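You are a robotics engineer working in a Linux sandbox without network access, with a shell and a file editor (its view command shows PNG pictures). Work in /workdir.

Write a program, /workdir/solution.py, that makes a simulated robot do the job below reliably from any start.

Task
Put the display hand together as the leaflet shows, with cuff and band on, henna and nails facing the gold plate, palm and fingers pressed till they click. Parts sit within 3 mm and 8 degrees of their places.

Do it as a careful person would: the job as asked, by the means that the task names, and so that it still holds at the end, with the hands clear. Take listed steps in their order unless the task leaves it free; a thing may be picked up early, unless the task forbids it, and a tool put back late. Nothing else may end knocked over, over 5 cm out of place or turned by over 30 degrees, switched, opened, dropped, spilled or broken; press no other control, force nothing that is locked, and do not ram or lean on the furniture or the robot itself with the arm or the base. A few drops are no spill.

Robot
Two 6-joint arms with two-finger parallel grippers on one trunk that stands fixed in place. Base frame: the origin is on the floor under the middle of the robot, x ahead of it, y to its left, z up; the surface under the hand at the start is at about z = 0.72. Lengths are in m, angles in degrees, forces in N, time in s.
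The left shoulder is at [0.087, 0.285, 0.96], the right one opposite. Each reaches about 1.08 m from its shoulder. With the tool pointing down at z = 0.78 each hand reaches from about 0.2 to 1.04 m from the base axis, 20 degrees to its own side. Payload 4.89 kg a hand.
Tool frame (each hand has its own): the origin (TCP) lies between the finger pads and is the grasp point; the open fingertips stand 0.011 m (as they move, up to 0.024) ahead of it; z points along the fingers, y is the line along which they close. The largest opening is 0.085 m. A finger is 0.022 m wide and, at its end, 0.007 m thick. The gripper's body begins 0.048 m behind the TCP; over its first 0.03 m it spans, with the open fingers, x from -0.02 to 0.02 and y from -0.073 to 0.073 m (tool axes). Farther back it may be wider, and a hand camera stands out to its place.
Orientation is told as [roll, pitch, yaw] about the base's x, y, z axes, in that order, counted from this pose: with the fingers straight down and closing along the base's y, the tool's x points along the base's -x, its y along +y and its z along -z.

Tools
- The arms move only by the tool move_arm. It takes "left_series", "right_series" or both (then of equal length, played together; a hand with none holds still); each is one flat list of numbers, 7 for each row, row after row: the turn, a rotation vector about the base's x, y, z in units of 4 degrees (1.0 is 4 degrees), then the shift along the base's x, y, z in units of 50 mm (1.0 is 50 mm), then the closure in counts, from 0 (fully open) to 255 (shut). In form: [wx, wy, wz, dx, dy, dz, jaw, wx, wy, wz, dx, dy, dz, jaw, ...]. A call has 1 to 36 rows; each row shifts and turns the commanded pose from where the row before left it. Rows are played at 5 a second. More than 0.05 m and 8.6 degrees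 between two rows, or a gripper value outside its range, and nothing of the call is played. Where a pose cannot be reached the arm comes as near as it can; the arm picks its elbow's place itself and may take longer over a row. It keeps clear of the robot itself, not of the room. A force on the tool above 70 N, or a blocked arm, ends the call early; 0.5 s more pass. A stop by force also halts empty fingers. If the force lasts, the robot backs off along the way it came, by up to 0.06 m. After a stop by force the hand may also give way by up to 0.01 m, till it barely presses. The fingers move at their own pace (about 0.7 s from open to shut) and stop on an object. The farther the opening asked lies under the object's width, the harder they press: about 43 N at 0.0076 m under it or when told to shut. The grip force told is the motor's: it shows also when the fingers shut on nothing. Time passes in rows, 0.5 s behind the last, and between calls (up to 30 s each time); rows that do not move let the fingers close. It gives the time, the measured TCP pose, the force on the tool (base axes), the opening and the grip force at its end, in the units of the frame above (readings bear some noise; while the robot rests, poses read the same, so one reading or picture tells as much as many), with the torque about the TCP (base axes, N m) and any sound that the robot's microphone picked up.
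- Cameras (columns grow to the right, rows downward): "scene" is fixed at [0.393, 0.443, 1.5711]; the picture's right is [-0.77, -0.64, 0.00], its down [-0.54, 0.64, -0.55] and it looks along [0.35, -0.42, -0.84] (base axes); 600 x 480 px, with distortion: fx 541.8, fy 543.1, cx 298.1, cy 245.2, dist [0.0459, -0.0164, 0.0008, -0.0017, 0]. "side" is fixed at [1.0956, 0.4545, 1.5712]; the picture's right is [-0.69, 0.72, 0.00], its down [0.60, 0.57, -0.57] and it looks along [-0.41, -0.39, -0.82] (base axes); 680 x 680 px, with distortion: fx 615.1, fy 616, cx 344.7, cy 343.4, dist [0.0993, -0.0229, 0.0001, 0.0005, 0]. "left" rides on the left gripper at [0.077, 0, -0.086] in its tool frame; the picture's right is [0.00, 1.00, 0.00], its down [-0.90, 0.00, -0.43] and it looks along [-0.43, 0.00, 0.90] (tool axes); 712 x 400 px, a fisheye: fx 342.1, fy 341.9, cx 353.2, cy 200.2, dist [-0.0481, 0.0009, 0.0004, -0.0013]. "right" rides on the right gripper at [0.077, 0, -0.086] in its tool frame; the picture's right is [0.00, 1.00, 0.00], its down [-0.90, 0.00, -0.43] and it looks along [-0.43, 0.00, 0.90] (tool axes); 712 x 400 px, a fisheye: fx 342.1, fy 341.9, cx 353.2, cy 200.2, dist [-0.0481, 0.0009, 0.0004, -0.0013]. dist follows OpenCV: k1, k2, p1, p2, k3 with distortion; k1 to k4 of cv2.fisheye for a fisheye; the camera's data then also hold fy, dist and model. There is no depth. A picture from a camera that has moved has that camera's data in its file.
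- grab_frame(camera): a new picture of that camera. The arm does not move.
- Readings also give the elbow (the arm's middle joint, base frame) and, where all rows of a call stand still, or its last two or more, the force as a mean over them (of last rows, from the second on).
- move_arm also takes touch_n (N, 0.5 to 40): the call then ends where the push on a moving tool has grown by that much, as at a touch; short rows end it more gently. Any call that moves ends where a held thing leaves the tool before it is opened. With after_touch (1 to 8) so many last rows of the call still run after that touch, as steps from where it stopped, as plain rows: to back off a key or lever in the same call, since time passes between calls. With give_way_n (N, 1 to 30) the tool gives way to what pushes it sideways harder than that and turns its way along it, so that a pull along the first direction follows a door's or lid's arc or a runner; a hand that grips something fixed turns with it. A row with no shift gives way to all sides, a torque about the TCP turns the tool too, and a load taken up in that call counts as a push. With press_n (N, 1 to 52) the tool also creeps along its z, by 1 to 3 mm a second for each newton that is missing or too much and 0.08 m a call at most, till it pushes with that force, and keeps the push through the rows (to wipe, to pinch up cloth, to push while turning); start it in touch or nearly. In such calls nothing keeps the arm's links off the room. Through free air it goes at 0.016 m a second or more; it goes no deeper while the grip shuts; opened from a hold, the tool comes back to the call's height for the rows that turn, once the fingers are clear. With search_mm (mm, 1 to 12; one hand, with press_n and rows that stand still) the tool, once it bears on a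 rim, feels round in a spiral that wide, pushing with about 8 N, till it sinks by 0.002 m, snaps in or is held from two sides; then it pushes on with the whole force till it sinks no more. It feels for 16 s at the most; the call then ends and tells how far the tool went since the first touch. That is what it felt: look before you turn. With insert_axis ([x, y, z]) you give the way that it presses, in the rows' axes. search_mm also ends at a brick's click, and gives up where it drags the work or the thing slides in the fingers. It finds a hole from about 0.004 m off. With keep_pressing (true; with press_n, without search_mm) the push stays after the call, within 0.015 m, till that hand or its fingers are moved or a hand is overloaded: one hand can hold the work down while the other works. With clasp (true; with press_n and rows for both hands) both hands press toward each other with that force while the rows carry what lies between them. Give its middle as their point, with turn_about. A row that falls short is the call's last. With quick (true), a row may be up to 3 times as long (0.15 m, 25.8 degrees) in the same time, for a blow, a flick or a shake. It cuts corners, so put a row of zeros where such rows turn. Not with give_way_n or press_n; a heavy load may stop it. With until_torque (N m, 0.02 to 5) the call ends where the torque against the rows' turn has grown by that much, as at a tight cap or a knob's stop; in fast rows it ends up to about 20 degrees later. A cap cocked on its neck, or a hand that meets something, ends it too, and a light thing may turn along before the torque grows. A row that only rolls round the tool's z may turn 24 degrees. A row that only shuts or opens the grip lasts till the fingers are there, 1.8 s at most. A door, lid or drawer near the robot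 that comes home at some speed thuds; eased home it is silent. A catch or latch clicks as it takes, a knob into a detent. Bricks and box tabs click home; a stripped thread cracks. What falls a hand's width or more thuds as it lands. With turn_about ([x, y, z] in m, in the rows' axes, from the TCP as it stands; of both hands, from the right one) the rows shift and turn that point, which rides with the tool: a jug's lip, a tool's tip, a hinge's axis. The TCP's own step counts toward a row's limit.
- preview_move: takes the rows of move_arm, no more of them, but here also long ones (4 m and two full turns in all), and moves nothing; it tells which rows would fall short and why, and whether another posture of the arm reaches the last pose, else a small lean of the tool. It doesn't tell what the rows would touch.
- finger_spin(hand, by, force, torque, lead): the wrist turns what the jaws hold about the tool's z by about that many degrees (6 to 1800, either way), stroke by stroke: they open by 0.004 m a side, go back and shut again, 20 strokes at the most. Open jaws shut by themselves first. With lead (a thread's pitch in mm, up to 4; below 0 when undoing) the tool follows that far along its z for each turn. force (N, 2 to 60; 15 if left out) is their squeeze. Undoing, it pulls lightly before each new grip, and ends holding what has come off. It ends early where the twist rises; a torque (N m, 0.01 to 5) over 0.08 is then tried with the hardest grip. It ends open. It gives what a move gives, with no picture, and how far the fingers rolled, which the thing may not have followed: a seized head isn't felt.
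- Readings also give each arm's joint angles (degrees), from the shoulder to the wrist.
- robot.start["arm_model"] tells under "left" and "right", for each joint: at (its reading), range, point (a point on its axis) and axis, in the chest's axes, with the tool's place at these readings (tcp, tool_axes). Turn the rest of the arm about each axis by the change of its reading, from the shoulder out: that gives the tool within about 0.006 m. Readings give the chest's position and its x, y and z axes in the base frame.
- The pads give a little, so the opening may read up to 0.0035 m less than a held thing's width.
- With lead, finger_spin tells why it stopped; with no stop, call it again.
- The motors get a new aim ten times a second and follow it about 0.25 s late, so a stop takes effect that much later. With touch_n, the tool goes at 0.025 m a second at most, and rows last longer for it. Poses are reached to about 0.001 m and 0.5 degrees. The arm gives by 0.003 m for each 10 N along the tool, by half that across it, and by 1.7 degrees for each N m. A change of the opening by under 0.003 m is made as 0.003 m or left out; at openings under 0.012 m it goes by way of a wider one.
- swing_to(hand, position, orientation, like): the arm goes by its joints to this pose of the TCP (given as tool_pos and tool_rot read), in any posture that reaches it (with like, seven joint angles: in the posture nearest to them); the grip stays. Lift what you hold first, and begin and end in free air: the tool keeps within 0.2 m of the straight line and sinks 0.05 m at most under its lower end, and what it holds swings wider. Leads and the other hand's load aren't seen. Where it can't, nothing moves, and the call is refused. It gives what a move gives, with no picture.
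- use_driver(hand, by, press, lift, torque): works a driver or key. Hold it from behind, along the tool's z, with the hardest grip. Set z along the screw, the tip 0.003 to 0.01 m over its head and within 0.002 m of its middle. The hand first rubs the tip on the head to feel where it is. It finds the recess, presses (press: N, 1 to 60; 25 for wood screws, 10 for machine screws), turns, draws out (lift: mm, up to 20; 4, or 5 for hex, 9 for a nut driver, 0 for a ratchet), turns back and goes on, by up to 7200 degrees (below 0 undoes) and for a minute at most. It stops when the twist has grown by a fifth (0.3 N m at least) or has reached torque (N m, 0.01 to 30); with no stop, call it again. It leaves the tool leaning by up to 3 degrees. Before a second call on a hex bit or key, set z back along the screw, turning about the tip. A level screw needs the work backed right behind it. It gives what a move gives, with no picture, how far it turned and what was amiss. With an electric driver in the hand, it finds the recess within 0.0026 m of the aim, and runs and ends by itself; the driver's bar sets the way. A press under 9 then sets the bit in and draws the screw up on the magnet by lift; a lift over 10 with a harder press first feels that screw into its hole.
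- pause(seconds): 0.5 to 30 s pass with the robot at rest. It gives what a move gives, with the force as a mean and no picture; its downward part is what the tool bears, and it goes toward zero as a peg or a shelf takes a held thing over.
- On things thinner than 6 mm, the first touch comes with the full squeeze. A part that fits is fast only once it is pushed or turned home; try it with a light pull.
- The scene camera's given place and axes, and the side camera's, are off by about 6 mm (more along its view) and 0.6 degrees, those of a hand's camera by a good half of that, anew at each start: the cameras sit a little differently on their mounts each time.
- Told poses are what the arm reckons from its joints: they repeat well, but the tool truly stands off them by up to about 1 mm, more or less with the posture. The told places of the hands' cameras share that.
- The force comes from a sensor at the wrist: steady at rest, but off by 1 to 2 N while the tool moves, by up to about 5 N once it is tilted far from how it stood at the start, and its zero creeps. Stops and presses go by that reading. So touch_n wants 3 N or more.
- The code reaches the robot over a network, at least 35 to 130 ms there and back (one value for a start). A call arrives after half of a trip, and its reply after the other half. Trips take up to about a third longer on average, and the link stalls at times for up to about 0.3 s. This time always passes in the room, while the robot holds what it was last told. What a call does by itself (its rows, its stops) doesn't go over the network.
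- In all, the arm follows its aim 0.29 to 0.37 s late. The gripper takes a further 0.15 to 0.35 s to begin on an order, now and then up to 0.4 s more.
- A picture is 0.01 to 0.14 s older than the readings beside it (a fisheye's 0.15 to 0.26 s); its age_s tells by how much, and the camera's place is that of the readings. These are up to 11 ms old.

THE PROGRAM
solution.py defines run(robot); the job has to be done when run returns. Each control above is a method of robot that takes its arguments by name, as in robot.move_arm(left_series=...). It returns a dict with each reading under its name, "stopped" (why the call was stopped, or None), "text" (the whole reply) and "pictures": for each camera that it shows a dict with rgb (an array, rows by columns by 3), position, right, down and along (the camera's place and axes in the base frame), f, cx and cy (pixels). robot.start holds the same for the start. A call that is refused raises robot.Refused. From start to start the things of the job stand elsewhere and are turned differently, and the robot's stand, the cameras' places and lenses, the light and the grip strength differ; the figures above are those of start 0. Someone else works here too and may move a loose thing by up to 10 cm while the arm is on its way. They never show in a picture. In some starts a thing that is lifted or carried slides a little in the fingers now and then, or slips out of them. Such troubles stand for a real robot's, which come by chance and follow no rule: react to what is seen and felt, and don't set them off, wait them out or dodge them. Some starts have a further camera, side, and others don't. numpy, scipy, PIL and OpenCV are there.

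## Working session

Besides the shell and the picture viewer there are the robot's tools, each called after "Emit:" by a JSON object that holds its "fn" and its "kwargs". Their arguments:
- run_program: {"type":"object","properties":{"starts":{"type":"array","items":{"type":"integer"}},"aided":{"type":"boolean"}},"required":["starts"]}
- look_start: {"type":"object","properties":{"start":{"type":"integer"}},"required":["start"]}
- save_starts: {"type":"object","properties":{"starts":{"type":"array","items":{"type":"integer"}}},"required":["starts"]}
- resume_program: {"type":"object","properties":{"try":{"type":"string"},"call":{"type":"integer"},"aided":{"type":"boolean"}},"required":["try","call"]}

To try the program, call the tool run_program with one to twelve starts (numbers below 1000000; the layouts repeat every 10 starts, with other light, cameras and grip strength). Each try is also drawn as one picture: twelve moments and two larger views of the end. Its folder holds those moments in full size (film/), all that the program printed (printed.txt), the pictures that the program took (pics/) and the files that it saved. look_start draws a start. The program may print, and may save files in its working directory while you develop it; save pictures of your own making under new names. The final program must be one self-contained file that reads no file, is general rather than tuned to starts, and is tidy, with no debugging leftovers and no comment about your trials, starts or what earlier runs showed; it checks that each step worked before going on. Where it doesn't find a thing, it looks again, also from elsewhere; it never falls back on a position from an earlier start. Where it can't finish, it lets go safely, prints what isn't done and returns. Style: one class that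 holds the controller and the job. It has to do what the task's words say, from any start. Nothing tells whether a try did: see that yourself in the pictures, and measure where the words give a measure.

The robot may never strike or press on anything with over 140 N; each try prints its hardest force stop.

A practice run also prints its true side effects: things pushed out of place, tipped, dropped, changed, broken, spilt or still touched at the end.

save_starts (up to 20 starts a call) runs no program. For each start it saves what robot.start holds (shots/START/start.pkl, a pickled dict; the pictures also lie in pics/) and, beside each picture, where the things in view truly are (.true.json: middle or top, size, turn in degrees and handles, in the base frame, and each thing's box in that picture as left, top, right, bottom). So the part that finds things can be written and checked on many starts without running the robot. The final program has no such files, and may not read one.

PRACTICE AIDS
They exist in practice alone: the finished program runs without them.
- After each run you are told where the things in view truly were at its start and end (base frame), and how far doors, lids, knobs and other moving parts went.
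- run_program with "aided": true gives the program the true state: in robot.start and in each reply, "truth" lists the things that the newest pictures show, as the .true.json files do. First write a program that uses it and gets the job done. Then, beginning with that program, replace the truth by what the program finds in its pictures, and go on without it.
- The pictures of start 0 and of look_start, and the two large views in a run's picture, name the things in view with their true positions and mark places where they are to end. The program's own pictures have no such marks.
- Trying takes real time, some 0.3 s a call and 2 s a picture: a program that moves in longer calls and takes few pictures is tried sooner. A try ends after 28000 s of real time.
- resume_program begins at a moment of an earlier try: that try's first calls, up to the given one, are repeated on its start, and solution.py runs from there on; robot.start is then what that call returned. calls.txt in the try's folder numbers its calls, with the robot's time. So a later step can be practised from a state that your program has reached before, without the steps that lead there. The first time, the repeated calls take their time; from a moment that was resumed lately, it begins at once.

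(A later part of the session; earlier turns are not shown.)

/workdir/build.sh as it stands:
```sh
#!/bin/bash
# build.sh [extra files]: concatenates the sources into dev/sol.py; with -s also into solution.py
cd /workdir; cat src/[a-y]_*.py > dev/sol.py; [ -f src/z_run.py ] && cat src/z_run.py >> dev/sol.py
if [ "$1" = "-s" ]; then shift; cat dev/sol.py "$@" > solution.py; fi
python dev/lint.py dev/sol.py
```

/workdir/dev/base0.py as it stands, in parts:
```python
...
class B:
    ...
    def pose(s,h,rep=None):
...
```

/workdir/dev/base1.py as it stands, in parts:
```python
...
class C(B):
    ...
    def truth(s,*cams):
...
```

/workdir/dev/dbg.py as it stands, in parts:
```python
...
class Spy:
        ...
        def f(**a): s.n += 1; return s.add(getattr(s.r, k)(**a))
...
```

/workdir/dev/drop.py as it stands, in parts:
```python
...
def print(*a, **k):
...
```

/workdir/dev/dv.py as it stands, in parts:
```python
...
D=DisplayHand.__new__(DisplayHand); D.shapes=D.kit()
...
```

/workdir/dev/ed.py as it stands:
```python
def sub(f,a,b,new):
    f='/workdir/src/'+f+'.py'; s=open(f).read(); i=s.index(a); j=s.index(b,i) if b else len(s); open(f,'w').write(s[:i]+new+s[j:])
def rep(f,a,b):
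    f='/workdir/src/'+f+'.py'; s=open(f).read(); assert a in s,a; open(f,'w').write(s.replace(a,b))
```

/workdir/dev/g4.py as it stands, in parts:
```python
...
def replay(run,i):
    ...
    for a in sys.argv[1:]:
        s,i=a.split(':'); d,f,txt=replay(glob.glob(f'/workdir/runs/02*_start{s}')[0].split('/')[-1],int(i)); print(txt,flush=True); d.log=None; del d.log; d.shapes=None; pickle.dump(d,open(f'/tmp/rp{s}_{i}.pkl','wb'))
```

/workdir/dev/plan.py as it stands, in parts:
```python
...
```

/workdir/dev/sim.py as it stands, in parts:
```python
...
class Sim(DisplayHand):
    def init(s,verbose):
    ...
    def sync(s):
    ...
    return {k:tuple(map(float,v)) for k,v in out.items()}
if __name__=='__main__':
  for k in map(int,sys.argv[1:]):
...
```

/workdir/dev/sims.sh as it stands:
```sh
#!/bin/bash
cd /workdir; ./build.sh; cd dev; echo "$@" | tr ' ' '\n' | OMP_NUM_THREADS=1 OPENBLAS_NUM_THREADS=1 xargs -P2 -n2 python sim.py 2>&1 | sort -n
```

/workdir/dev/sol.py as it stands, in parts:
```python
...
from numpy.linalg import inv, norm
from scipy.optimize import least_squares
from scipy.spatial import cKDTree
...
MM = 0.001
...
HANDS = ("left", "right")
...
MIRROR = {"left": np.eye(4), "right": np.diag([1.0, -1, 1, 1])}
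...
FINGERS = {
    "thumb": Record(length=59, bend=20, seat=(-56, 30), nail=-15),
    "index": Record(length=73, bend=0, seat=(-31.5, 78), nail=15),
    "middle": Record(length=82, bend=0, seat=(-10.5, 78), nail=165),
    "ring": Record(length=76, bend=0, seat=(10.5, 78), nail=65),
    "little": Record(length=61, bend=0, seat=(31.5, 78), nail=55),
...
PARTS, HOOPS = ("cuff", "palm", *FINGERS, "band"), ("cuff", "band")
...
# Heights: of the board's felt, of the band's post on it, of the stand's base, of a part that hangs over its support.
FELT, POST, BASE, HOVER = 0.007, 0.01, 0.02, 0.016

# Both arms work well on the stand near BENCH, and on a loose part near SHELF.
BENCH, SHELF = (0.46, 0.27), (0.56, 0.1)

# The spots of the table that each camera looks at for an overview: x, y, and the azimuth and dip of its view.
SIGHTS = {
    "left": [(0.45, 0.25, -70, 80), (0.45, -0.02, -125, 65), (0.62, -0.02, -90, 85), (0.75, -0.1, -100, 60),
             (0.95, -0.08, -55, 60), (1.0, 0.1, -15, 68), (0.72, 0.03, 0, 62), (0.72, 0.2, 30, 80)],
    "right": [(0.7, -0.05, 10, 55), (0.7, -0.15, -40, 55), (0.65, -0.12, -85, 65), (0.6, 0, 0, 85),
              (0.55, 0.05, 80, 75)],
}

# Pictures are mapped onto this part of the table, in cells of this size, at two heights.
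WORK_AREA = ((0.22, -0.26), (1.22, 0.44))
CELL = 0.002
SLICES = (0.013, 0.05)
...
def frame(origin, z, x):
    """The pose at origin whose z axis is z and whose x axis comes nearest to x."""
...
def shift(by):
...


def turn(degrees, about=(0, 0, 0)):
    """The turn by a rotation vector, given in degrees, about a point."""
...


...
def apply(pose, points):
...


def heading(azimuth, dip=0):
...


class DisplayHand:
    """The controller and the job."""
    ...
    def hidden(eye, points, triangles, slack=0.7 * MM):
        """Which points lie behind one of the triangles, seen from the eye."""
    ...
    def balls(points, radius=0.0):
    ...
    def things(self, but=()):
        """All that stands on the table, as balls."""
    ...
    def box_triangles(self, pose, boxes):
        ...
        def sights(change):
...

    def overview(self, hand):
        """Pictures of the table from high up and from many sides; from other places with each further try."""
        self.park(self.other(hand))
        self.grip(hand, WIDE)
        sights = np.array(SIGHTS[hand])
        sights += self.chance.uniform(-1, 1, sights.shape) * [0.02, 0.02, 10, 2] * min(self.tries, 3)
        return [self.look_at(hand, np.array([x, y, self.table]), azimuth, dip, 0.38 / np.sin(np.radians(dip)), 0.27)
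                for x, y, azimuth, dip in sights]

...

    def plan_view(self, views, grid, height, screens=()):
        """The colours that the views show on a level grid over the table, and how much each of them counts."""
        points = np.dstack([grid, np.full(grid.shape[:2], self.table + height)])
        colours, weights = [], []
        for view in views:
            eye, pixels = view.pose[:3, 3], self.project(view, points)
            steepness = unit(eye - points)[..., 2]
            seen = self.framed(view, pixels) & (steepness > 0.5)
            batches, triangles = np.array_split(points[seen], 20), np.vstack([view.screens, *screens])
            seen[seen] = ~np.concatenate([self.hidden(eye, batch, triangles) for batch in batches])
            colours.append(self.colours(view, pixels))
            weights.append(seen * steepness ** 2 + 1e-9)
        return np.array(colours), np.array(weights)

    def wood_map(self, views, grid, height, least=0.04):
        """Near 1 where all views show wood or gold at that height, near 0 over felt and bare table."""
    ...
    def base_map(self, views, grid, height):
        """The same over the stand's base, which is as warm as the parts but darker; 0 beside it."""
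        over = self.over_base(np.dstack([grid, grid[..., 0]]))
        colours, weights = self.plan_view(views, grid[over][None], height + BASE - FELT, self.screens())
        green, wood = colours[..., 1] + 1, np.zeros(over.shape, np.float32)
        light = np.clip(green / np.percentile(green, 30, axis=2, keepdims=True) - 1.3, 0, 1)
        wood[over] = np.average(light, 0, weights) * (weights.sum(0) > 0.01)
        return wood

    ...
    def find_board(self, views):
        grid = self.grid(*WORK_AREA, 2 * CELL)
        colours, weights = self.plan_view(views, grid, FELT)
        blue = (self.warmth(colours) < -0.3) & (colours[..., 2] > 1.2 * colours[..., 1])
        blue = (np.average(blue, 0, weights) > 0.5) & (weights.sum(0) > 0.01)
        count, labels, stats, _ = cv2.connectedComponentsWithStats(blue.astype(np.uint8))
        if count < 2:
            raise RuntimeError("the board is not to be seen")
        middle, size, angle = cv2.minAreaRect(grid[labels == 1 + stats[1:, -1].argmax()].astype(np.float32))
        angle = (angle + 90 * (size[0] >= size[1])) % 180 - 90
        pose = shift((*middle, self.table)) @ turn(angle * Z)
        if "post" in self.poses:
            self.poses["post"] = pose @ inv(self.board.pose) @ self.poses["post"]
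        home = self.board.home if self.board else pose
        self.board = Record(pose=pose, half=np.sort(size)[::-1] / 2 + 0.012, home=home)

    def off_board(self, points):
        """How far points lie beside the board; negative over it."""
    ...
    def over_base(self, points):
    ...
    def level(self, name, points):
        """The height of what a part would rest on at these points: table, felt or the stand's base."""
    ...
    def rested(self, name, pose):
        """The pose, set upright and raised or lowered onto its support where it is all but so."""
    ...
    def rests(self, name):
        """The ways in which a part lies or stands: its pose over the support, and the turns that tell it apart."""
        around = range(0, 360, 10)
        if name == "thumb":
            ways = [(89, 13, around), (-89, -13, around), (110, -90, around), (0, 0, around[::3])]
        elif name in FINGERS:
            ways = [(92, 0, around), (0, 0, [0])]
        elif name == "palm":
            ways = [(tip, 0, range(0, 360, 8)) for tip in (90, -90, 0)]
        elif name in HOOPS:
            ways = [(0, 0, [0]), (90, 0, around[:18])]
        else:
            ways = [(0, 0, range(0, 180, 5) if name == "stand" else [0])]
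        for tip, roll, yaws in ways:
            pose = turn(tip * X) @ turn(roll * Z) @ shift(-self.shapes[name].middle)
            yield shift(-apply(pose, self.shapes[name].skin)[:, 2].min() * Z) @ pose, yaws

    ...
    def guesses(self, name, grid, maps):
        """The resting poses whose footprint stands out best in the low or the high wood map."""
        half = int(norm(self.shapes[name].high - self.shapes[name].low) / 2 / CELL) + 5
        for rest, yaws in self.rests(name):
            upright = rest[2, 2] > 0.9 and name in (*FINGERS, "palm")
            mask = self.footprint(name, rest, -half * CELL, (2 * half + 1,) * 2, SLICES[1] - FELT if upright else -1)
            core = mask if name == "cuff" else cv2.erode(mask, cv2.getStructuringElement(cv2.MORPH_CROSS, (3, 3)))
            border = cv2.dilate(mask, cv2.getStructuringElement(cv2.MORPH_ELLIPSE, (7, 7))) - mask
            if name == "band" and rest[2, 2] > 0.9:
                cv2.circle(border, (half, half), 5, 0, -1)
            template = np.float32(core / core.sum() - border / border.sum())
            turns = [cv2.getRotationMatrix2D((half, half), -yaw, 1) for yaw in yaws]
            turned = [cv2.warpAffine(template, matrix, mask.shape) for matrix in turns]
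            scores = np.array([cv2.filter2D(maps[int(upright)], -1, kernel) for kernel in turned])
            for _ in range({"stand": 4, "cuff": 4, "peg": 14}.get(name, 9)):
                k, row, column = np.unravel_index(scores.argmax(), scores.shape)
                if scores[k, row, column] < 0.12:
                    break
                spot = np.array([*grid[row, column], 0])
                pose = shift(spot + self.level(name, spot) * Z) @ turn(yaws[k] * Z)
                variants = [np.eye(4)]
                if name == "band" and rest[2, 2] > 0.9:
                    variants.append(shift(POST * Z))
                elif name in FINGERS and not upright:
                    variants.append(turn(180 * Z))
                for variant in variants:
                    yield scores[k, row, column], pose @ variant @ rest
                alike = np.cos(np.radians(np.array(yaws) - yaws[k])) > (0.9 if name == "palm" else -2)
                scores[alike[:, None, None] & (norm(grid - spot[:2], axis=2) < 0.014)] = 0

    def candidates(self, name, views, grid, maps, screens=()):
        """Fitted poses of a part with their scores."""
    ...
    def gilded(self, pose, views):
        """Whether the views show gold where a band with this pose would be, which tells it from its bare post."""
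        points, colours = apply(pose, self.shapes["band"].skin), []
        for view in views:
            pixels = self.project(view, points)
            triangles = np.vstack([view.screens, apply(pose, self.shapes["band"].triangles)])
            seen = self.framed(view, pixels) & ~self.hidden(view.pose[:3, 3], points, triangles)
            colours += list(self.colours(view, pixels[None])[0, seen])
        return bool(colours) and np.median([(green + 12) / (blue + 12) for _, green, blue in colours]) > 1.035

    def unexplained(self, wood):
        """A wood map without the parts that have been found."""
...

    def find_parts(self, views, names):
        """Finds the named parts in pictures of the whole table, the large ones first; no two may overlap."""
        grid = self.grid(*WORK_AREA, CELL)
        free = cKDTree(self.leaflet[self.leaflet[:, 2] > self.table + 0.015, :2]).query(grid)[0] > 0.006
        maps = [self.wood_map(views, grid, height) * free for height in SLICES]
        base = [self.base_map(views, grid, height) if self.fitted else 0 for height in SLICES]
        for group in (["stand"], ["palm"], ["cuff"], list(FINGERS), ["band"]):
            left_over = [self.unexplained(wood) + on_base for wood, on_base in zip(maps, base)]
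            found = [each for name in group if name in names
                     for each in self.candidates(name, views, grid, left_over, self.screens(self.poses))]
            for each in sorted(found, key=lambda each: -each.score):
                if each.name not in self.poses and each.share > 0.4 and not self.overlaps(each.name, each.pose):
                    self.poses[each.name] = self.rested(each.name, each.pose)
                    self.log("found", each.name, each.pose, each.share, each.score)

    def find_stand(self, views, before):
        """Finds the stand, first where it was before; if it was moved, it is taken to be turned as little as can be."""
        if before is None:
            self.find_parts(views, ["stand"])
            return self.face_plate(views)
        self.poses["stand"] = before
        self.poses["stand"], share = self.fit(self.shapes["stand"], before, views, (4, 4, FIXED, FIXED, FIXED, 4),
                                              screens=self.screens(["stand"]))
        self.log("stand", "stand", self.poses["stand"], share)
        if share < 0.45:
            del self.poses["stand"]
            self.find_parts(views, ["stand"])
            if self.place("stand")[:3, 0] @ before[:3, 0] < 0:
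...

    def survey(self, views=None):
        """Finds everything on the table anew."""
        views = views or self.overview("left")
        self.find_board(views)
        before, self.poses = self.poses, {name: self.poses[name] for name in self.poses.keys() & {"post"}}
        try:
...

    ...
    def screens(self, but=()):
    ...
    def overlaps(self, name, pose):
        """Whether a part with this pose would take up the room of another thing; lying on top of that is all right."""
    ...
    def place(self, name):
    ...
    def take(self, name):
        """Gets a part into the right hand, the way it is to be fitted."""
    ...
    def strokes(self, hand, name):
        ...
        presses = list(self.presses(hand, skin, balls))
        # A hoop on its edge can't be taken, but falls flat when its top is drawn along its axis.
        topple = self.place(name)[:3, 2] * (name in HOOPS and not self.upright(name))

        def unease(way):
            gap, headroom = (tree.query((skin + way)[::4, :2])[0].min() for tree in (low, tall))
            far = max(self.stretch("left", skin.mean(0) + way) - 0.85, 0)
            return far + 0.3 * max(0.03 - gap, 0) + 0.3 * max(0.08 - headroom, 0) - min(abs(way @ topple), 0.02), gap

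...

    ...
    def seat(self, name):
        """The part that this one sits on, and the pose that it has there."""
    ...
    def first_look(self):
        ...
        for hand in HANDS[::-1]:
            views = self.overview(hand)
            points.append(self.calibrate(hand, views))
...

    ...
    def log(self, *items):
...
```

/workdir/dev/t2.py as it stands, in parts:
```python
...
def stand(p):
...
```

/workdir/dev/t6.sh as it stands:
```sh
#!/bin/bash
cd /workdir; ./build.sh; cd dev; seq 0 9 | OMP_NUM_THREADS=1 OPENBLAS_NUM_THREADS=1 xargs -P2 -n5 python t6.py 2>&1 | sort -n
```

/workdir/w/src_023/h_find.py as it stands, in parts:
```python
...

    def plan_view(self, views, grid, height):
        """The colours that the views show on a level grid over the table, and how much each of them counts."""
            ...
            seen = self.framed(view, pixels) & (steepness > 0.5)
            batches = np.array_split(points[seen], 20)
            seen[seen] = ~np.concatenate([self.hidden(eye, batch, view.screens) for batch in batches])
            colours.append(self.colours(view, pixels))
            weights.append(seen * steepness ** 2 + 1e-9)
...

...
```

```bash
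cd /workdir/dev && python - <<'E'
from ed import *
rep('h_find','wood[over] = np.average(light, 0, weights) * (weights.sum(0) > 0.01)','wood[over] = np.ravel(np.average(light, 0, weights) * (weights.sum(0) > 0.01))')
E
cd ..; ./build.sh; cd dev; echo 43:232 44:97 44:185 47:56 48:119 50:40 52:30 40:17 43:53 42:110 51:182 51:126 43:29 52:16 48:62 41:20| tr ' ' '\n' | OMP_NUM_THREADS=1 xargs -P2 -n8 python g4.py 2>&1 | tail -18 | cut -c1-250
```

```text
43 f232 3s band err 90 tilt 0/0 at [0.505, 0.229, 0.744] share [0.72]
44 f97 7s middle err 999 tilt -1/0 at [0.497, 0.24, 0.781] share []
43 f53 13s band err 255 tilt 0/0 at [0.7, 0.09, 0.731] share [0.81]
44 f185 4s middle err 999 tilt -1/0 at [0.497, 0.24, 0.781] share []; band err 565 tilt 90/90 at [0.549, 0.17, 0.73] share [0.54]
42 f110 8s middle err 619 tilt 88/0 at [0.471, 0.271, 0.906] share [0.47]
51 f182 3s band err 691 tilt 89/2 at [0.451, 0.27, 0.884] share [0.43]
47 f56 14s 
51 f126 7s ring err 495 tilt 93/92 at [0.526, 0.193, 0.728] share [0.48]
48 f119 13s thumb err 999 tilt -1/0 at [0.518, 0.278, 0.846] share []
43 f29 15s thumb err 267 tilt 112/89 at [0.803, -0.035, 0.736] share [0.66]; little err 267 tilt 92/91 at [0.549, -0.115, 0.734] share [0.85]
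50 f40 15s 
52 f16 15s band err 221 tilt 85/0 at [0.7, 0.091, 0.731] share [0.47]
52 f30 15s palm err 999 tilt -1/90 at [0.243, 0.341, 0.732] share []
48 f62 13s 
40 f17 15s band err 236 tilt 74/0 at [0.621, 0.028, 0.731] share [0.63]
41 f20 15s cuff err 999 tilt -1/0 at [0.46, 0.269, 0.748] share []
```

```bash
cd /workdir/dev && cat > g5.py <<'E'
from g4 import *
orig=DisplayHand.candidates; C=[]
def cand(s,name,views,*a):
    for e in orig(s,name,views,*a):
        e.ov=s.overlaps(name,e.pose); C.append(e); yield e
DisplayHand.candidates=cand
for a in sys.argv[1:]:
    s,i,*names=a.split(':'); C.clear(); d,f,txt=replay(glob.glob(f'/workdir/runs/02*_start{s}')[0].split('/')[-1],int(i)); out=[a]
    for n in names:
        c=np.array(f.truth[n]['centre']); L=sorted([e for e in C if e.name==n],key=lambda e:-e.score); mid=lambda e:apply(e.pose,D.shapes[n].middle)
        near=sorted(L,key=lambda e:(norm(mid(e)-c)>.008,-e.score))[:1]
        for e in L[:3]+near: out.append(f"  {n} {mid(e).round(3).tolist()} err{norm(mid(e)-c)/MM:.0f} tilt{np.degrees(np.arccos(e.pose[2,2].clip(-1,1))):.0f} sh{e.share:.2f} sc{e.score:.2f} {'OV'*int(e.ov)}")
    print('\n'.join(out),flush=True)
E
echo 43:232:band 43:53:band 40:17:band 44:185:band:middle 43:29:thumb:little 51:126:ring | tr ' ' '\n' | OMP_NUM_THREADS=1 xargs -P2 -n3 python g5.py 2>&1 | cut -c1-150
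```

```text
43:232:band
  band [0.569, 0.288, 0.724] err90 tilt0 sh0.72 sc1.04 
  band [0.506, 0.23, 0.744] err1 tilt2 sh0.54 sc0.92 
  band [0.504, 0.23, 0.754] err10 tilt1 sh0.53 sc0.91 
  band [0.506, 0.23, 0.744] err1 tilt2 sh0.54 sc0.92 
44:185:band:middle
  band [1.039, 0.091, 0.737] err496 tilt100 sh0.54 sc0.91 OV
  band [1.114, 0.161, 0.739] err565 tilt90 sh0.54 sc0.90 
  band [1.093, 0.161, 0.737] err545 tilt90 sh0.53 sc0.90 
  band [0.551, 0.165, 0.726] err7 tilt4 sh0.28 sc0.54 
  middle [0.314, -0.136, 0.76] err419 tilt10 sh0.25 sc0.62 
  middle [0.519, 0.163, 0.728] err96 tilt86 sh0.37 sc0.62 
  middle [0.526, 0.162, 0.732] err97 tilt98 sh0.35 sc0.59 
  middle [0.314, -0.136, 0.76] err419 tilt10 sh0.25 sc0.62 
43:53:band
  band [0.536, 0.284, 0.724] err255 tilt0 sh0.81 sc1.05 
  band [0.535, 0.283, 0.734] err254 tilt0 sh0.79 sc1.02 
  band [0.7, 0.09, 0.731] err0 tilt2 sh0.73 sc0.96 
  band [0.7, 0.09, 0.731] err0 tilt2 sh0.73 sc0.96 
43:29:thumb:little
  thumb [0.804, -0.036, 0.736] err1 tilt89 sh0.84 sc1.30 
  thumb [0.804, -0.036, 0.736] err1 tilt113 sh0.71 sc1.16 
  thumb [0.804, -0.036, 0.736] err1 tilt90 sh0.65 sc1.07 
  thumb [0.804, -0.036, 0.736] err1 tilt89 sh0.84 sc1.30 
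  little [0.804, -0.036, 0.736] err267 tilt92 sh0.85 sc1.30 
  little [0.549, -0.116, 0.734] err1 tilt90 sh0.84 sc1.21 
  little [0.632, -0.013, 0.735] err131 tilt91 sh0.60 sc1.02 
  little [0.549, -0.116, 0.734] err1 tilt90 sh0.84 sc1.21 
51:126:ring
  ring [0.534, -0.061, 0.736] err254 tilt93 sh0.57 sc0.94 
  ring [0.524, -0.043, 0.737] err236 tilt90 sh0.57 sc0.91 
  ring [0.532, -0.058, 0.737] err251 tilt91 sh0.49 sc0.86 
  ring [0.534, -0.061, 0.736] err254 tilt93 sh0.57 sc0.94 
40:17:band
  band [0.811, -0.113, 0.737] err236 tilt74 sh0.63 sc1.02 
  band [0.479, -0.109, 0.738] err197 tilt79 sh0.45 sc0.82 
  band [0.464, -0.109, 0.738] err208 tilt79 sh0.46 sc0.81 
  band [0.811, -0.113, 0.737] err236 tilt74 sh0.63 sc1.02 
```

```bash
cd /workdir/dev && python - <<'E'
from ed import *
rep('a_head','from scipy.optimize import least_squares','from scipy.optimize import least_squares, linear_sum_assignment')
rep('h_find','def plan_view(self, views, grid, height, screens=()):','def plan_view(self, views, grid, height):')
rep('h_find','''            batches, triangles = np.array_split(points[seen], 20), np.vstack([view.screens, *screens])
            seen[seen] = ~np.concatenate([self.hidden(eye, batch, triangles) for batch in batches])
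''','''            batches = np.array_split(points[seen], 20)
            seen[seen] = ~np.concatenate([self.hidden(eye, batch, view.screens) for batch in batches])
''')
rep('h_find','height + BASE - FELT, self.screens())','height + BASE - FELT)')
rep('h_find','''        elif name in HOOPS:
            ways = [(0, 0, [0]), (90, 0, around[:18])]
''','')
rep('h_find',' and rest[2, 2] > 0.9:',':')
rep('h_find','''        points, colours = apply(pose, self.shapes["band"].skin), []
''','''        rims = product(range(0, 360, 10), ((9.6, 8), (10.7, 6), (10.7, 2)))
        points, colours = apply(pose, [(radius * heading(angle) + z * Z) * MM for angle, (radius, z) in rims]), []
''')
sub('h_find','    def find_parts','    def find_stand','''    def allot(self, found):
        """Of candidates for several parts, those that suit best together, one part to a spot; then all the others."""
        found = sorted((each for each in found if each.share > 0.4 and not self.overlaps(each.name, each.pose)),
                       key=lambda each: -each.score)
        middles = np.array([apply(each.pose, self.shapes[each.name].middle) for each in found])
        scores, best = np.zeros((len(self.shapes), len(found))), {}
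        for each, middle in zip(found, middles):
            cell = list(self.shapes).index(each.name), np.argmax(norm(middles - middle, axis=1) < 0.012)
            scores[cell] = best.setdefault(cell, each).score
        chosen = [best[cell] for cell in zip(*linear_sum_assignment(scores, maximize=True)) if cell in best]
        return sorted(chosen, key=lambda each: -each.score) + found

    def find_parts(self, views, names):
        """Finds the named parts in pictures of the whole table, the large ones first; no two may overlap."""
        grid = self.grid(*WORK_AREA, CELL)
        free = cKDTree(self.leaflet[self.leaflet[:, 2] > self.table + 0.015, :2]).query(grid)[0] > 0.006
        maps = [self.wood_map(views, grid, height) * free for height in SLICES]
        maps[0][np.abs(self.off_board(np.dstack([grid, free])) + RIM / 2) < RIM / 2 + CELL] *= 0.4
        base = [self.base_map(views, grid, height) if self.fitted else 0 for height in SLICES]
        for group in (["stand"], ["palm"], ["cuff"], list(FINGERS), ["band"]):
            left_over = [self.unexplained(wood) + on_base for wood, on_base in zip(maps, base)]
            found = [each for name in group if name in names for each in self.candidates(name, views, grid, left_over)]
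            for each in self.allot(found):
                if each.name not in self.poses and not self.overlaps(each.name, each.pose):
                    self.poses[each.name] = self.rested(each.name, each.pose)
                    self.log("found", each.name, each.pose, each.share, each.score)

''')
rep('h_find','/ 2 + 0.012, home=home','/ 2 + RIM, home=home')
rep('h_find','''        views = views or self.overview("left")
''','''        if not views:
            views = self.overview("left", SIGHTS["left"]) + (self.overview("right", BEHIND) if self.fitted else [])
''')
rep('h_find','''            raise
        self.find_parts(''','''            raise
        for view, name in product(views, self.fitted):
            bounds = np.array([[self.shapes[name].low, self.shapes[name].high]])
            view.screens = np.vstack([view.screens, self.box_triangles(self.place(name), bounds)])
        self.find_parts(''')
rep('g_look','def overview(self, hand):','def overview(self, hand, sights):')
rep('g_look','''        sights = np.array(SIGHTS[hand])
        sights += self.chance.uniform(-1, 1, sights.shape)''','''        sights = sights + self.chance.uniform(-1, 1, np.shape(sights))''')
rep('k_job','self.overview(hand)','self.overview(hand, SIGHTS[hand])')
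rep('a_head','''              (0.55, 0.05, 80, 75)],
}
''','''              (0.55, 0.05, 80, 75)],
}
BEHIND = [(0.48, 0.24, 105, 60), (0.44, 0.24, 60, 60)]
''')
rep('a_head','''azimuth and dip of its view.
''','''azimuth and dip of its view.
# Once the display hand is rising on the bench, the right camera also looks behind it.
''')
rep('a_head','''FELT, POST, BASE, HOVER = 0.007, 0.01, 0.02, 0.016''','''FELT, POST, BASE, HOVER = 0.007, 0.01, 0.02, 0.016
RIM = 0.012  # the width of the board's wooden rim''')
sub('i_handle','        # A hoop on its edge','\n        def unease','')
rep('i_handle',' - min(abs(way @ topple), 0.02), gap',', gap')
E
cd ..; ./build.sh; cd dev; echo 43:232 44:97 47:56 48:119 50:40 40:17 43:53 42:110 51:182 51:126 43:29 52:16 48:62 41:20| tr ' ' '\n' | OMP_NUM_THREADS=1 xargs -P2 -n7 python g4.py 2>&1 | tail -18 | cut -c1-250; cd ..; dev/t6.sh
```

```text
43 f232 2s 
42 f110 7s middle err 999 tilt -1/0 at [0.471, 0.271, 0.906] share []
44 f97 7s middle err 999 tilt -1/0 at [0.497, 0.24, 0.781] share []
51 f182 2s band err 999 tilt -1/2 at [0.451, 0.27, 0.884] share []
51 f126 5s 
47 f56 13s 
43 f29 15s 
48 f119 12s thumb err 999 tilt -1/0 at [0.518, 0.278, 0.846] share []
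52 f16 15s 
50 f40 15s 
48 f62 12s 
40 f17 15s 
41 f20 15s cuff err 999 tilt -1/0 at [0.46, 0.269, 0.748] share []
43 f53 12s 
0 10 16.2s 1.9 yaw 0.0 8
1 10 15.9s 1.7 yaw 0.0 7
2 10 16.6s 1.6 yaw 0.0 7
3 10 16.0s 1.6 yaw 0.0 6
4 10 16.1s 1.3 yaw 0.0 7
5 10 15.8s 1.8 yaw 0.0 7
6 10 16.8s 2.0 yaw 0.0 7
7 10 16.3s 2.5 yaw 0.0 7
8 10 16.3s 2.6 yaw 0.0 7
9 10 16.6s 2.2 yaw 0.0 7
```

```bash
cd /workdir/dev && cat > g6.py <<'E'
"""Kinematic check: parts dropped around the stand."""
from sim import *
import signal
def load(k):
    d=pickle.load(open(f'/tmp/rp{k}.pkl','rb')); F=d.fitted; home=d.board.home; d.__class__=Sim; d.shapes=D.shapes; d.init(False); d.fitted=F; d.board.home=home; d.held=dict.fromkeys(HANDS); d.clicked=False; d.tries=0
    for h in HANDS: d.T[h]=MIRROR[h]@frame((0.42,0.5,1.05),-Z,-X)@MIRROR[h]
    d.sync(); return d
def go(d,n):
    t=time.time()
    try: d.take(n); ok='ok'
    except RuntimeError as e: ok='FAIL '+str(e)
    return f"{ok} {time.time()-t:.0f}s {' '.join(d.out)}"
if __name__=='__main__':
  for a in sys.argv[1:]:
    if ':' in a:
        k,n=a.split(':'); d=load(k)
        if n=='middle': d.poses[n]=shift((.497,.24,.74))@turn(171*Z)
        print(a,go(d,n),flush=True); continue
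    rng=np.random.default_rng(int(a)); n=PARTS[rng.integers(1,8)]; d=load('47_56'); d.chance=rng; S=d.poses['stand']
    for m in PARTS[:PARTS.index(n)]:
        d.poses.pop(m,None); d.fitted[m]=inv(S)@d.seat(m)[1]
    if n=='palm': d.fitted.pop('palm'); 
    if n!='thumb': d.poses.pop('thumb',None)
    d.poses.pop(n,None); balls=d.things(); tree=cKDTree(balls[:,:3])
    while True:
        spot=np.array([*(BENCH+rng.normal(size=2)*(.06,.06)*(1.5 if n=='palm' else 1)+(0,-.04)),0]); rest=list(d.rests(n))[rng.integers(0,2) if n in('palm','thumb') else 0][0]
        P=shift(spot+d.level(n,spot)*Z)@turn(rng.uniform(0,360)*Z)@rest; sk=apply(P,d.shapes[n].skin); dist,i=tree.query(sk[sk[:,2]>sk[:,2].min()+.004])
        if np.ptp(d.level(n,sk))==0 and (dist-balls[i,3]).min()>.003 and not d.overlaps(n,P) and sk[:,0].min()>.24 and sk[:,1].max()<.44: break
    d.poses[n]=P; print(a,n,(spot[:2]-BENCH).round(2).tolist(),'base'*int(d.over_base(spot)),go(d,n),flush=True)
E
(echo 47_56:thumb 48_119:index 50_40:palm 43_232:band 44_97:middle; seq 1 60) | tr ' ' '\n' | OMP_NUM_THREADS=1 OPENBLAS_NUM_THREADS=1 timeout 570 xargs -P2 -n5 python g6.py > /tmp/g6.txt 2>&1; wc -l < /tmp/g6.txt; grep -E 'FAIL|Error|^[0-9]+_|drag' /tmp/g6.txt | cut -c1-200
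```

```text
65
47_56:thumb ok 5s l:thumb(38,2) @0.70,0.04 l:thumb(1,21)
48_119:index ok 3s l:index(40,7) @0.33,0.07 l:index(2,50)
50_40:palm ok 2s ldrag-palm[17. 47.]lean0 l:palm(1,21)
5 ring [-0.05, 0.0] base FAIL no place to hand the ring over 10s l:ring(28,3)
43_232:band ok 8s l:band(18,2) @0.72,0.07 r:band(0,50)
44_97:middle ok 6s l:middle(46,2) @0.68,0.07 r:middle(0,50)
41 ring [-0.08, 0.03]  ok 6s ldrag-ring[-22. -13.]lean50 l:ring(28,6)
29 band [-0.0, -0.01] base FAIL the band stays out of reach 25s 
56 index [0.02, 0.07]  ok 6s ldrag-index[15. 26.]lean35 l:index(2,10)
60 thumb [0.04, -0.07]  ok 5s ldrag-thumb[23. -9.]lean35 l:thumb(1,3)
```

```bash
cd /workdir; timeout 575 dev/sims.sh $(seq 0 29) 2>&1 | sed -E 's/ @[0-9.,-]+//g; s/ l:(thumb|index|ring|little|band|stand|cuff)\([0-9,]+\)//g; s/ r:(cuff|middle|band)\([0-9,]+\)//g' | cut -c1-220
```

```text
                                                                             ~~~~~~~^^^^
                                                                             ~~~~~~~^^^^
                                                                             ~~~~~~~^^^^
                                                                             ~~~~~~~^^^^
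                                                                             ~~~~~~~^^^^
                                                                             ~~~~~~~^^^^
                                                                             ~~~~~~~^^^^
                                                                             ~~~~~~~^^^^
                                                                             ~~~~~~~^^^^
                                                                             ~~~~~~~^^^^
    if cKDTree(d.things([n])[:,:2]).query(sk[:,:2])[0].min()>.005 and np.ptp(d.level(sk))==0 and sk[:,0].max()<1.14:
    if cKDTree(d.things([n])[:,:2]).query(sk[:,:2])[0].min()>.005 and np.ptp(d.level(sk))==0 and sk[:,0].max()<1.14:
    if cKDTree(d.things([n])[:,:2]).query(sk[:,:2])[0].min()>.005 and np.ptp(d.level(sk))==0 and sk[:,0].max()<1.14:
    if cKDTree(d.things([n])[:,:2]).query(sk[:,:2])[0].min()>.005 and np.ptp(d.level(sk))==0 and sk[:,0].max()<1.14:
    if cKDTree(d.things([n])[:,:2]).query(sk[:,:2])[0].min()>.005 and np.ptp(d.level(sk))==0 and sk[:,0].max()<1.14:
    if cKDTree(d.things([n])[:,:2]).query(sk[:,:2])[0].min()>.005 and np.ptp(d.level(sk))==0 and sk[:,0].max()<1.14:
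    if cKDTree(d.things([n])[:,:2]).query(sk[:,:2])[0].min()>.005 and np.ptp(d.level(sk))==0 and sk[:,0].max()<1.14:
    if cKDTree(d.things([n])[:,:2]).query(sk[:,:2])[0].min()>.005 and np.ptp(d.level(sk))==0 and sk[:,0].max()<1.14:
    if cKDTree(d.things([n])[:,:2]).query(sk[:,:2])[0].min()>.005 and np.ptp(d.level(sk))==0 and sk[:,0].max()<1.14:
    if cKDTree(d.things([n])[:,:2]).query(sk[:,:2])[0].min()>.005 and np.ptp(d.level(sk))==0 and sk[:,0].max()<1.14:
  File "/workdir/dev/sim.py", line 71, in <module>
  File "/workdir/dev/sim.py", line 71, in <module>
  File "/workdir/dev/sim.py", line 71, in <module>
  File "/workdir/dev/sim.py", line 71, in <module>
  File "/workdir/dev/sim.py", line 71, in <module>
  File "/workdir/dev/sim.py", line 71, in <module>
  File "/workdir/dev/sim.py", line 71, in <module>
  File "/workdir/dev/sim.py", line 71, in <module>
  File "/workdir/dev/sim.py", line 71, in <module>
  File "/workdir/dev/sim.py", line 71, in <module>
0 8 12s 3143 l:palm(10,22)
Traceback (most recent call last):
Traceback (most recent call last):
Traceback (most recent call last):
Traceback (most recent call last):
Traceback (most recent call last):
Traceback (most recent call last):
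Traceback (most recent call last):
Traceback (most recent call last):
Traceback (most recent call last):
Traceback (most recent call last):
TypeError: DisplayHand.level() missing 1 required positional argument: 'points'
TypeError: DisplayHand.level() missing 1 required positional argument: 'points'
TypeError: DisplayHand.level() missing 1 required positional argument: 'points'
TypeError: DisplayHand.level() missing 1 required positional argument: 'points'
TypeError: DisplayHand.level() missing 1 required positional argument: 'points'
TypeError: DisplayHand.level() missing 1 required positional argument: 'points'
TypeError: DisplayHand.level() missing 1 required positional argument: 'points'
TypeError: DisplayHand.level() missing 1 required positional argument: 'points'
TypeError: DisplayHand.level() missing 1 required positional argument: 'points'
TypeError: DisplayHand.level() missing 1 required positional argument: 'points'
1 8 8s 2848 l:palm(2,22)
2 8 8s 2803 l:palm(0,15)
3 8 10s 3107 l:palm(24,50) l:palm(0,43)
4 8 14s 2992 ldrag-palm[-104.   60.]lean35 l:palm(0,35)
5 8 15s 3113 PULL ldrag-palm[-120.    0.]lean50 ldrag-palm[-92.  77.]lean35 l:palm(1,50)
6 8 15s 3256 ldrag-palm[-35.   0.]lean50 ldrag-palm[-120.    0.]lean43 !nopost-left !!no way to bring the palm near
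7 8 12s 3064 ldrag-palm[-41. 113.]lean35 l:palm(2,50)
8 8 9s 3001 l:palm(11,50)
9 8 14s 2978 ldrag-palm[-118.  -21.]lean50 ldrag-palm[-77.  92.]lean35 l:palm(0,38)
```

```bash
cd /workdir; ls; ls src dev; wc -l src/*.py
```

```text
build.sh
dev
pics
runs
shots
solution.py
src
start0
w
dev:
b1.py
b2.py
b3.py
ba.py
base0.py
base1.py
cal.pkl
dbg.py
drop.py
dv.py
e1.py
e2.py
e3.py
e4.py
e5.py
e6.py
e7.py
e8.py
ed.py
final.py
g1.py
g2.py
g3.py
g4.py
g5.py
g6.py
kin.py
lg.sh
lint.py
n1.py
n2.py
n3.py
n4.py
p1.py
plan.py
res.sh
sim.py
sims.sh
sm.py
sol.py
t1.py
t10.py
t2.py
t3.py
t4.py
t5.py
t6.py
t6.sh
t7.py
t8.py
t8b.py
t9.py
vis.py
x1.py
x2.py
x3.py

src:
a_head.py
b_init.py
c_shapes.py
d_vision.py
e_motion.py
f_move.py
g_look.py
h_find.py
i_handle.py
k_job.py
z_run.py
  117 src/a_head.py
   20 src/b_init.py
  110 src/c_shapes.py
  116 src/d_vision.py
  167 src/e_motion.py
   76 src/f_move.py
  112 src/g_look.py
  364 src/h_find.py
  368 src/i_handle.py
  266 src/k_job.py
    4 src/z_run.py
 1720 total
Run 024 (drop test 40-44,47,48,50-52): failures: 40 board dragged 10cm (tee pile pushed), 43/44/47/48/51 parts on/near stand base, 50/52 palm
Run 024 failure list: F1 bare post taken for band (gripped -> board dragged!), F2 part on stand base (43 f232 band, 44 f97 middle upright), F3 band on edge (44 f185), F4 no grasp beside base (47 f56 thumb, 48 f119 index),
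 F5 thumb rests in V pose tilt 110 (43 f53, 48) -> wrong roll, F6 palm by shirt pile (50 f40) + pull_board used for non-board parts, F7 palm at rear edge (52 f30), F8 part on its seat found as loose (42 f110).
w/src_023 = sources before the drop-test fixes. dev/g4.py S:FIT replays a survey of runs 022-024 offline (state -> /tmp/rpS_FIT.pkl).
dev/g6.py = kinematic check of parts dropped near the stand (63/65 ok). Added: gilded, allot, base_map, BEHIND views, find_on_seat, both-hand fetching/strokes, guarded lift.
```

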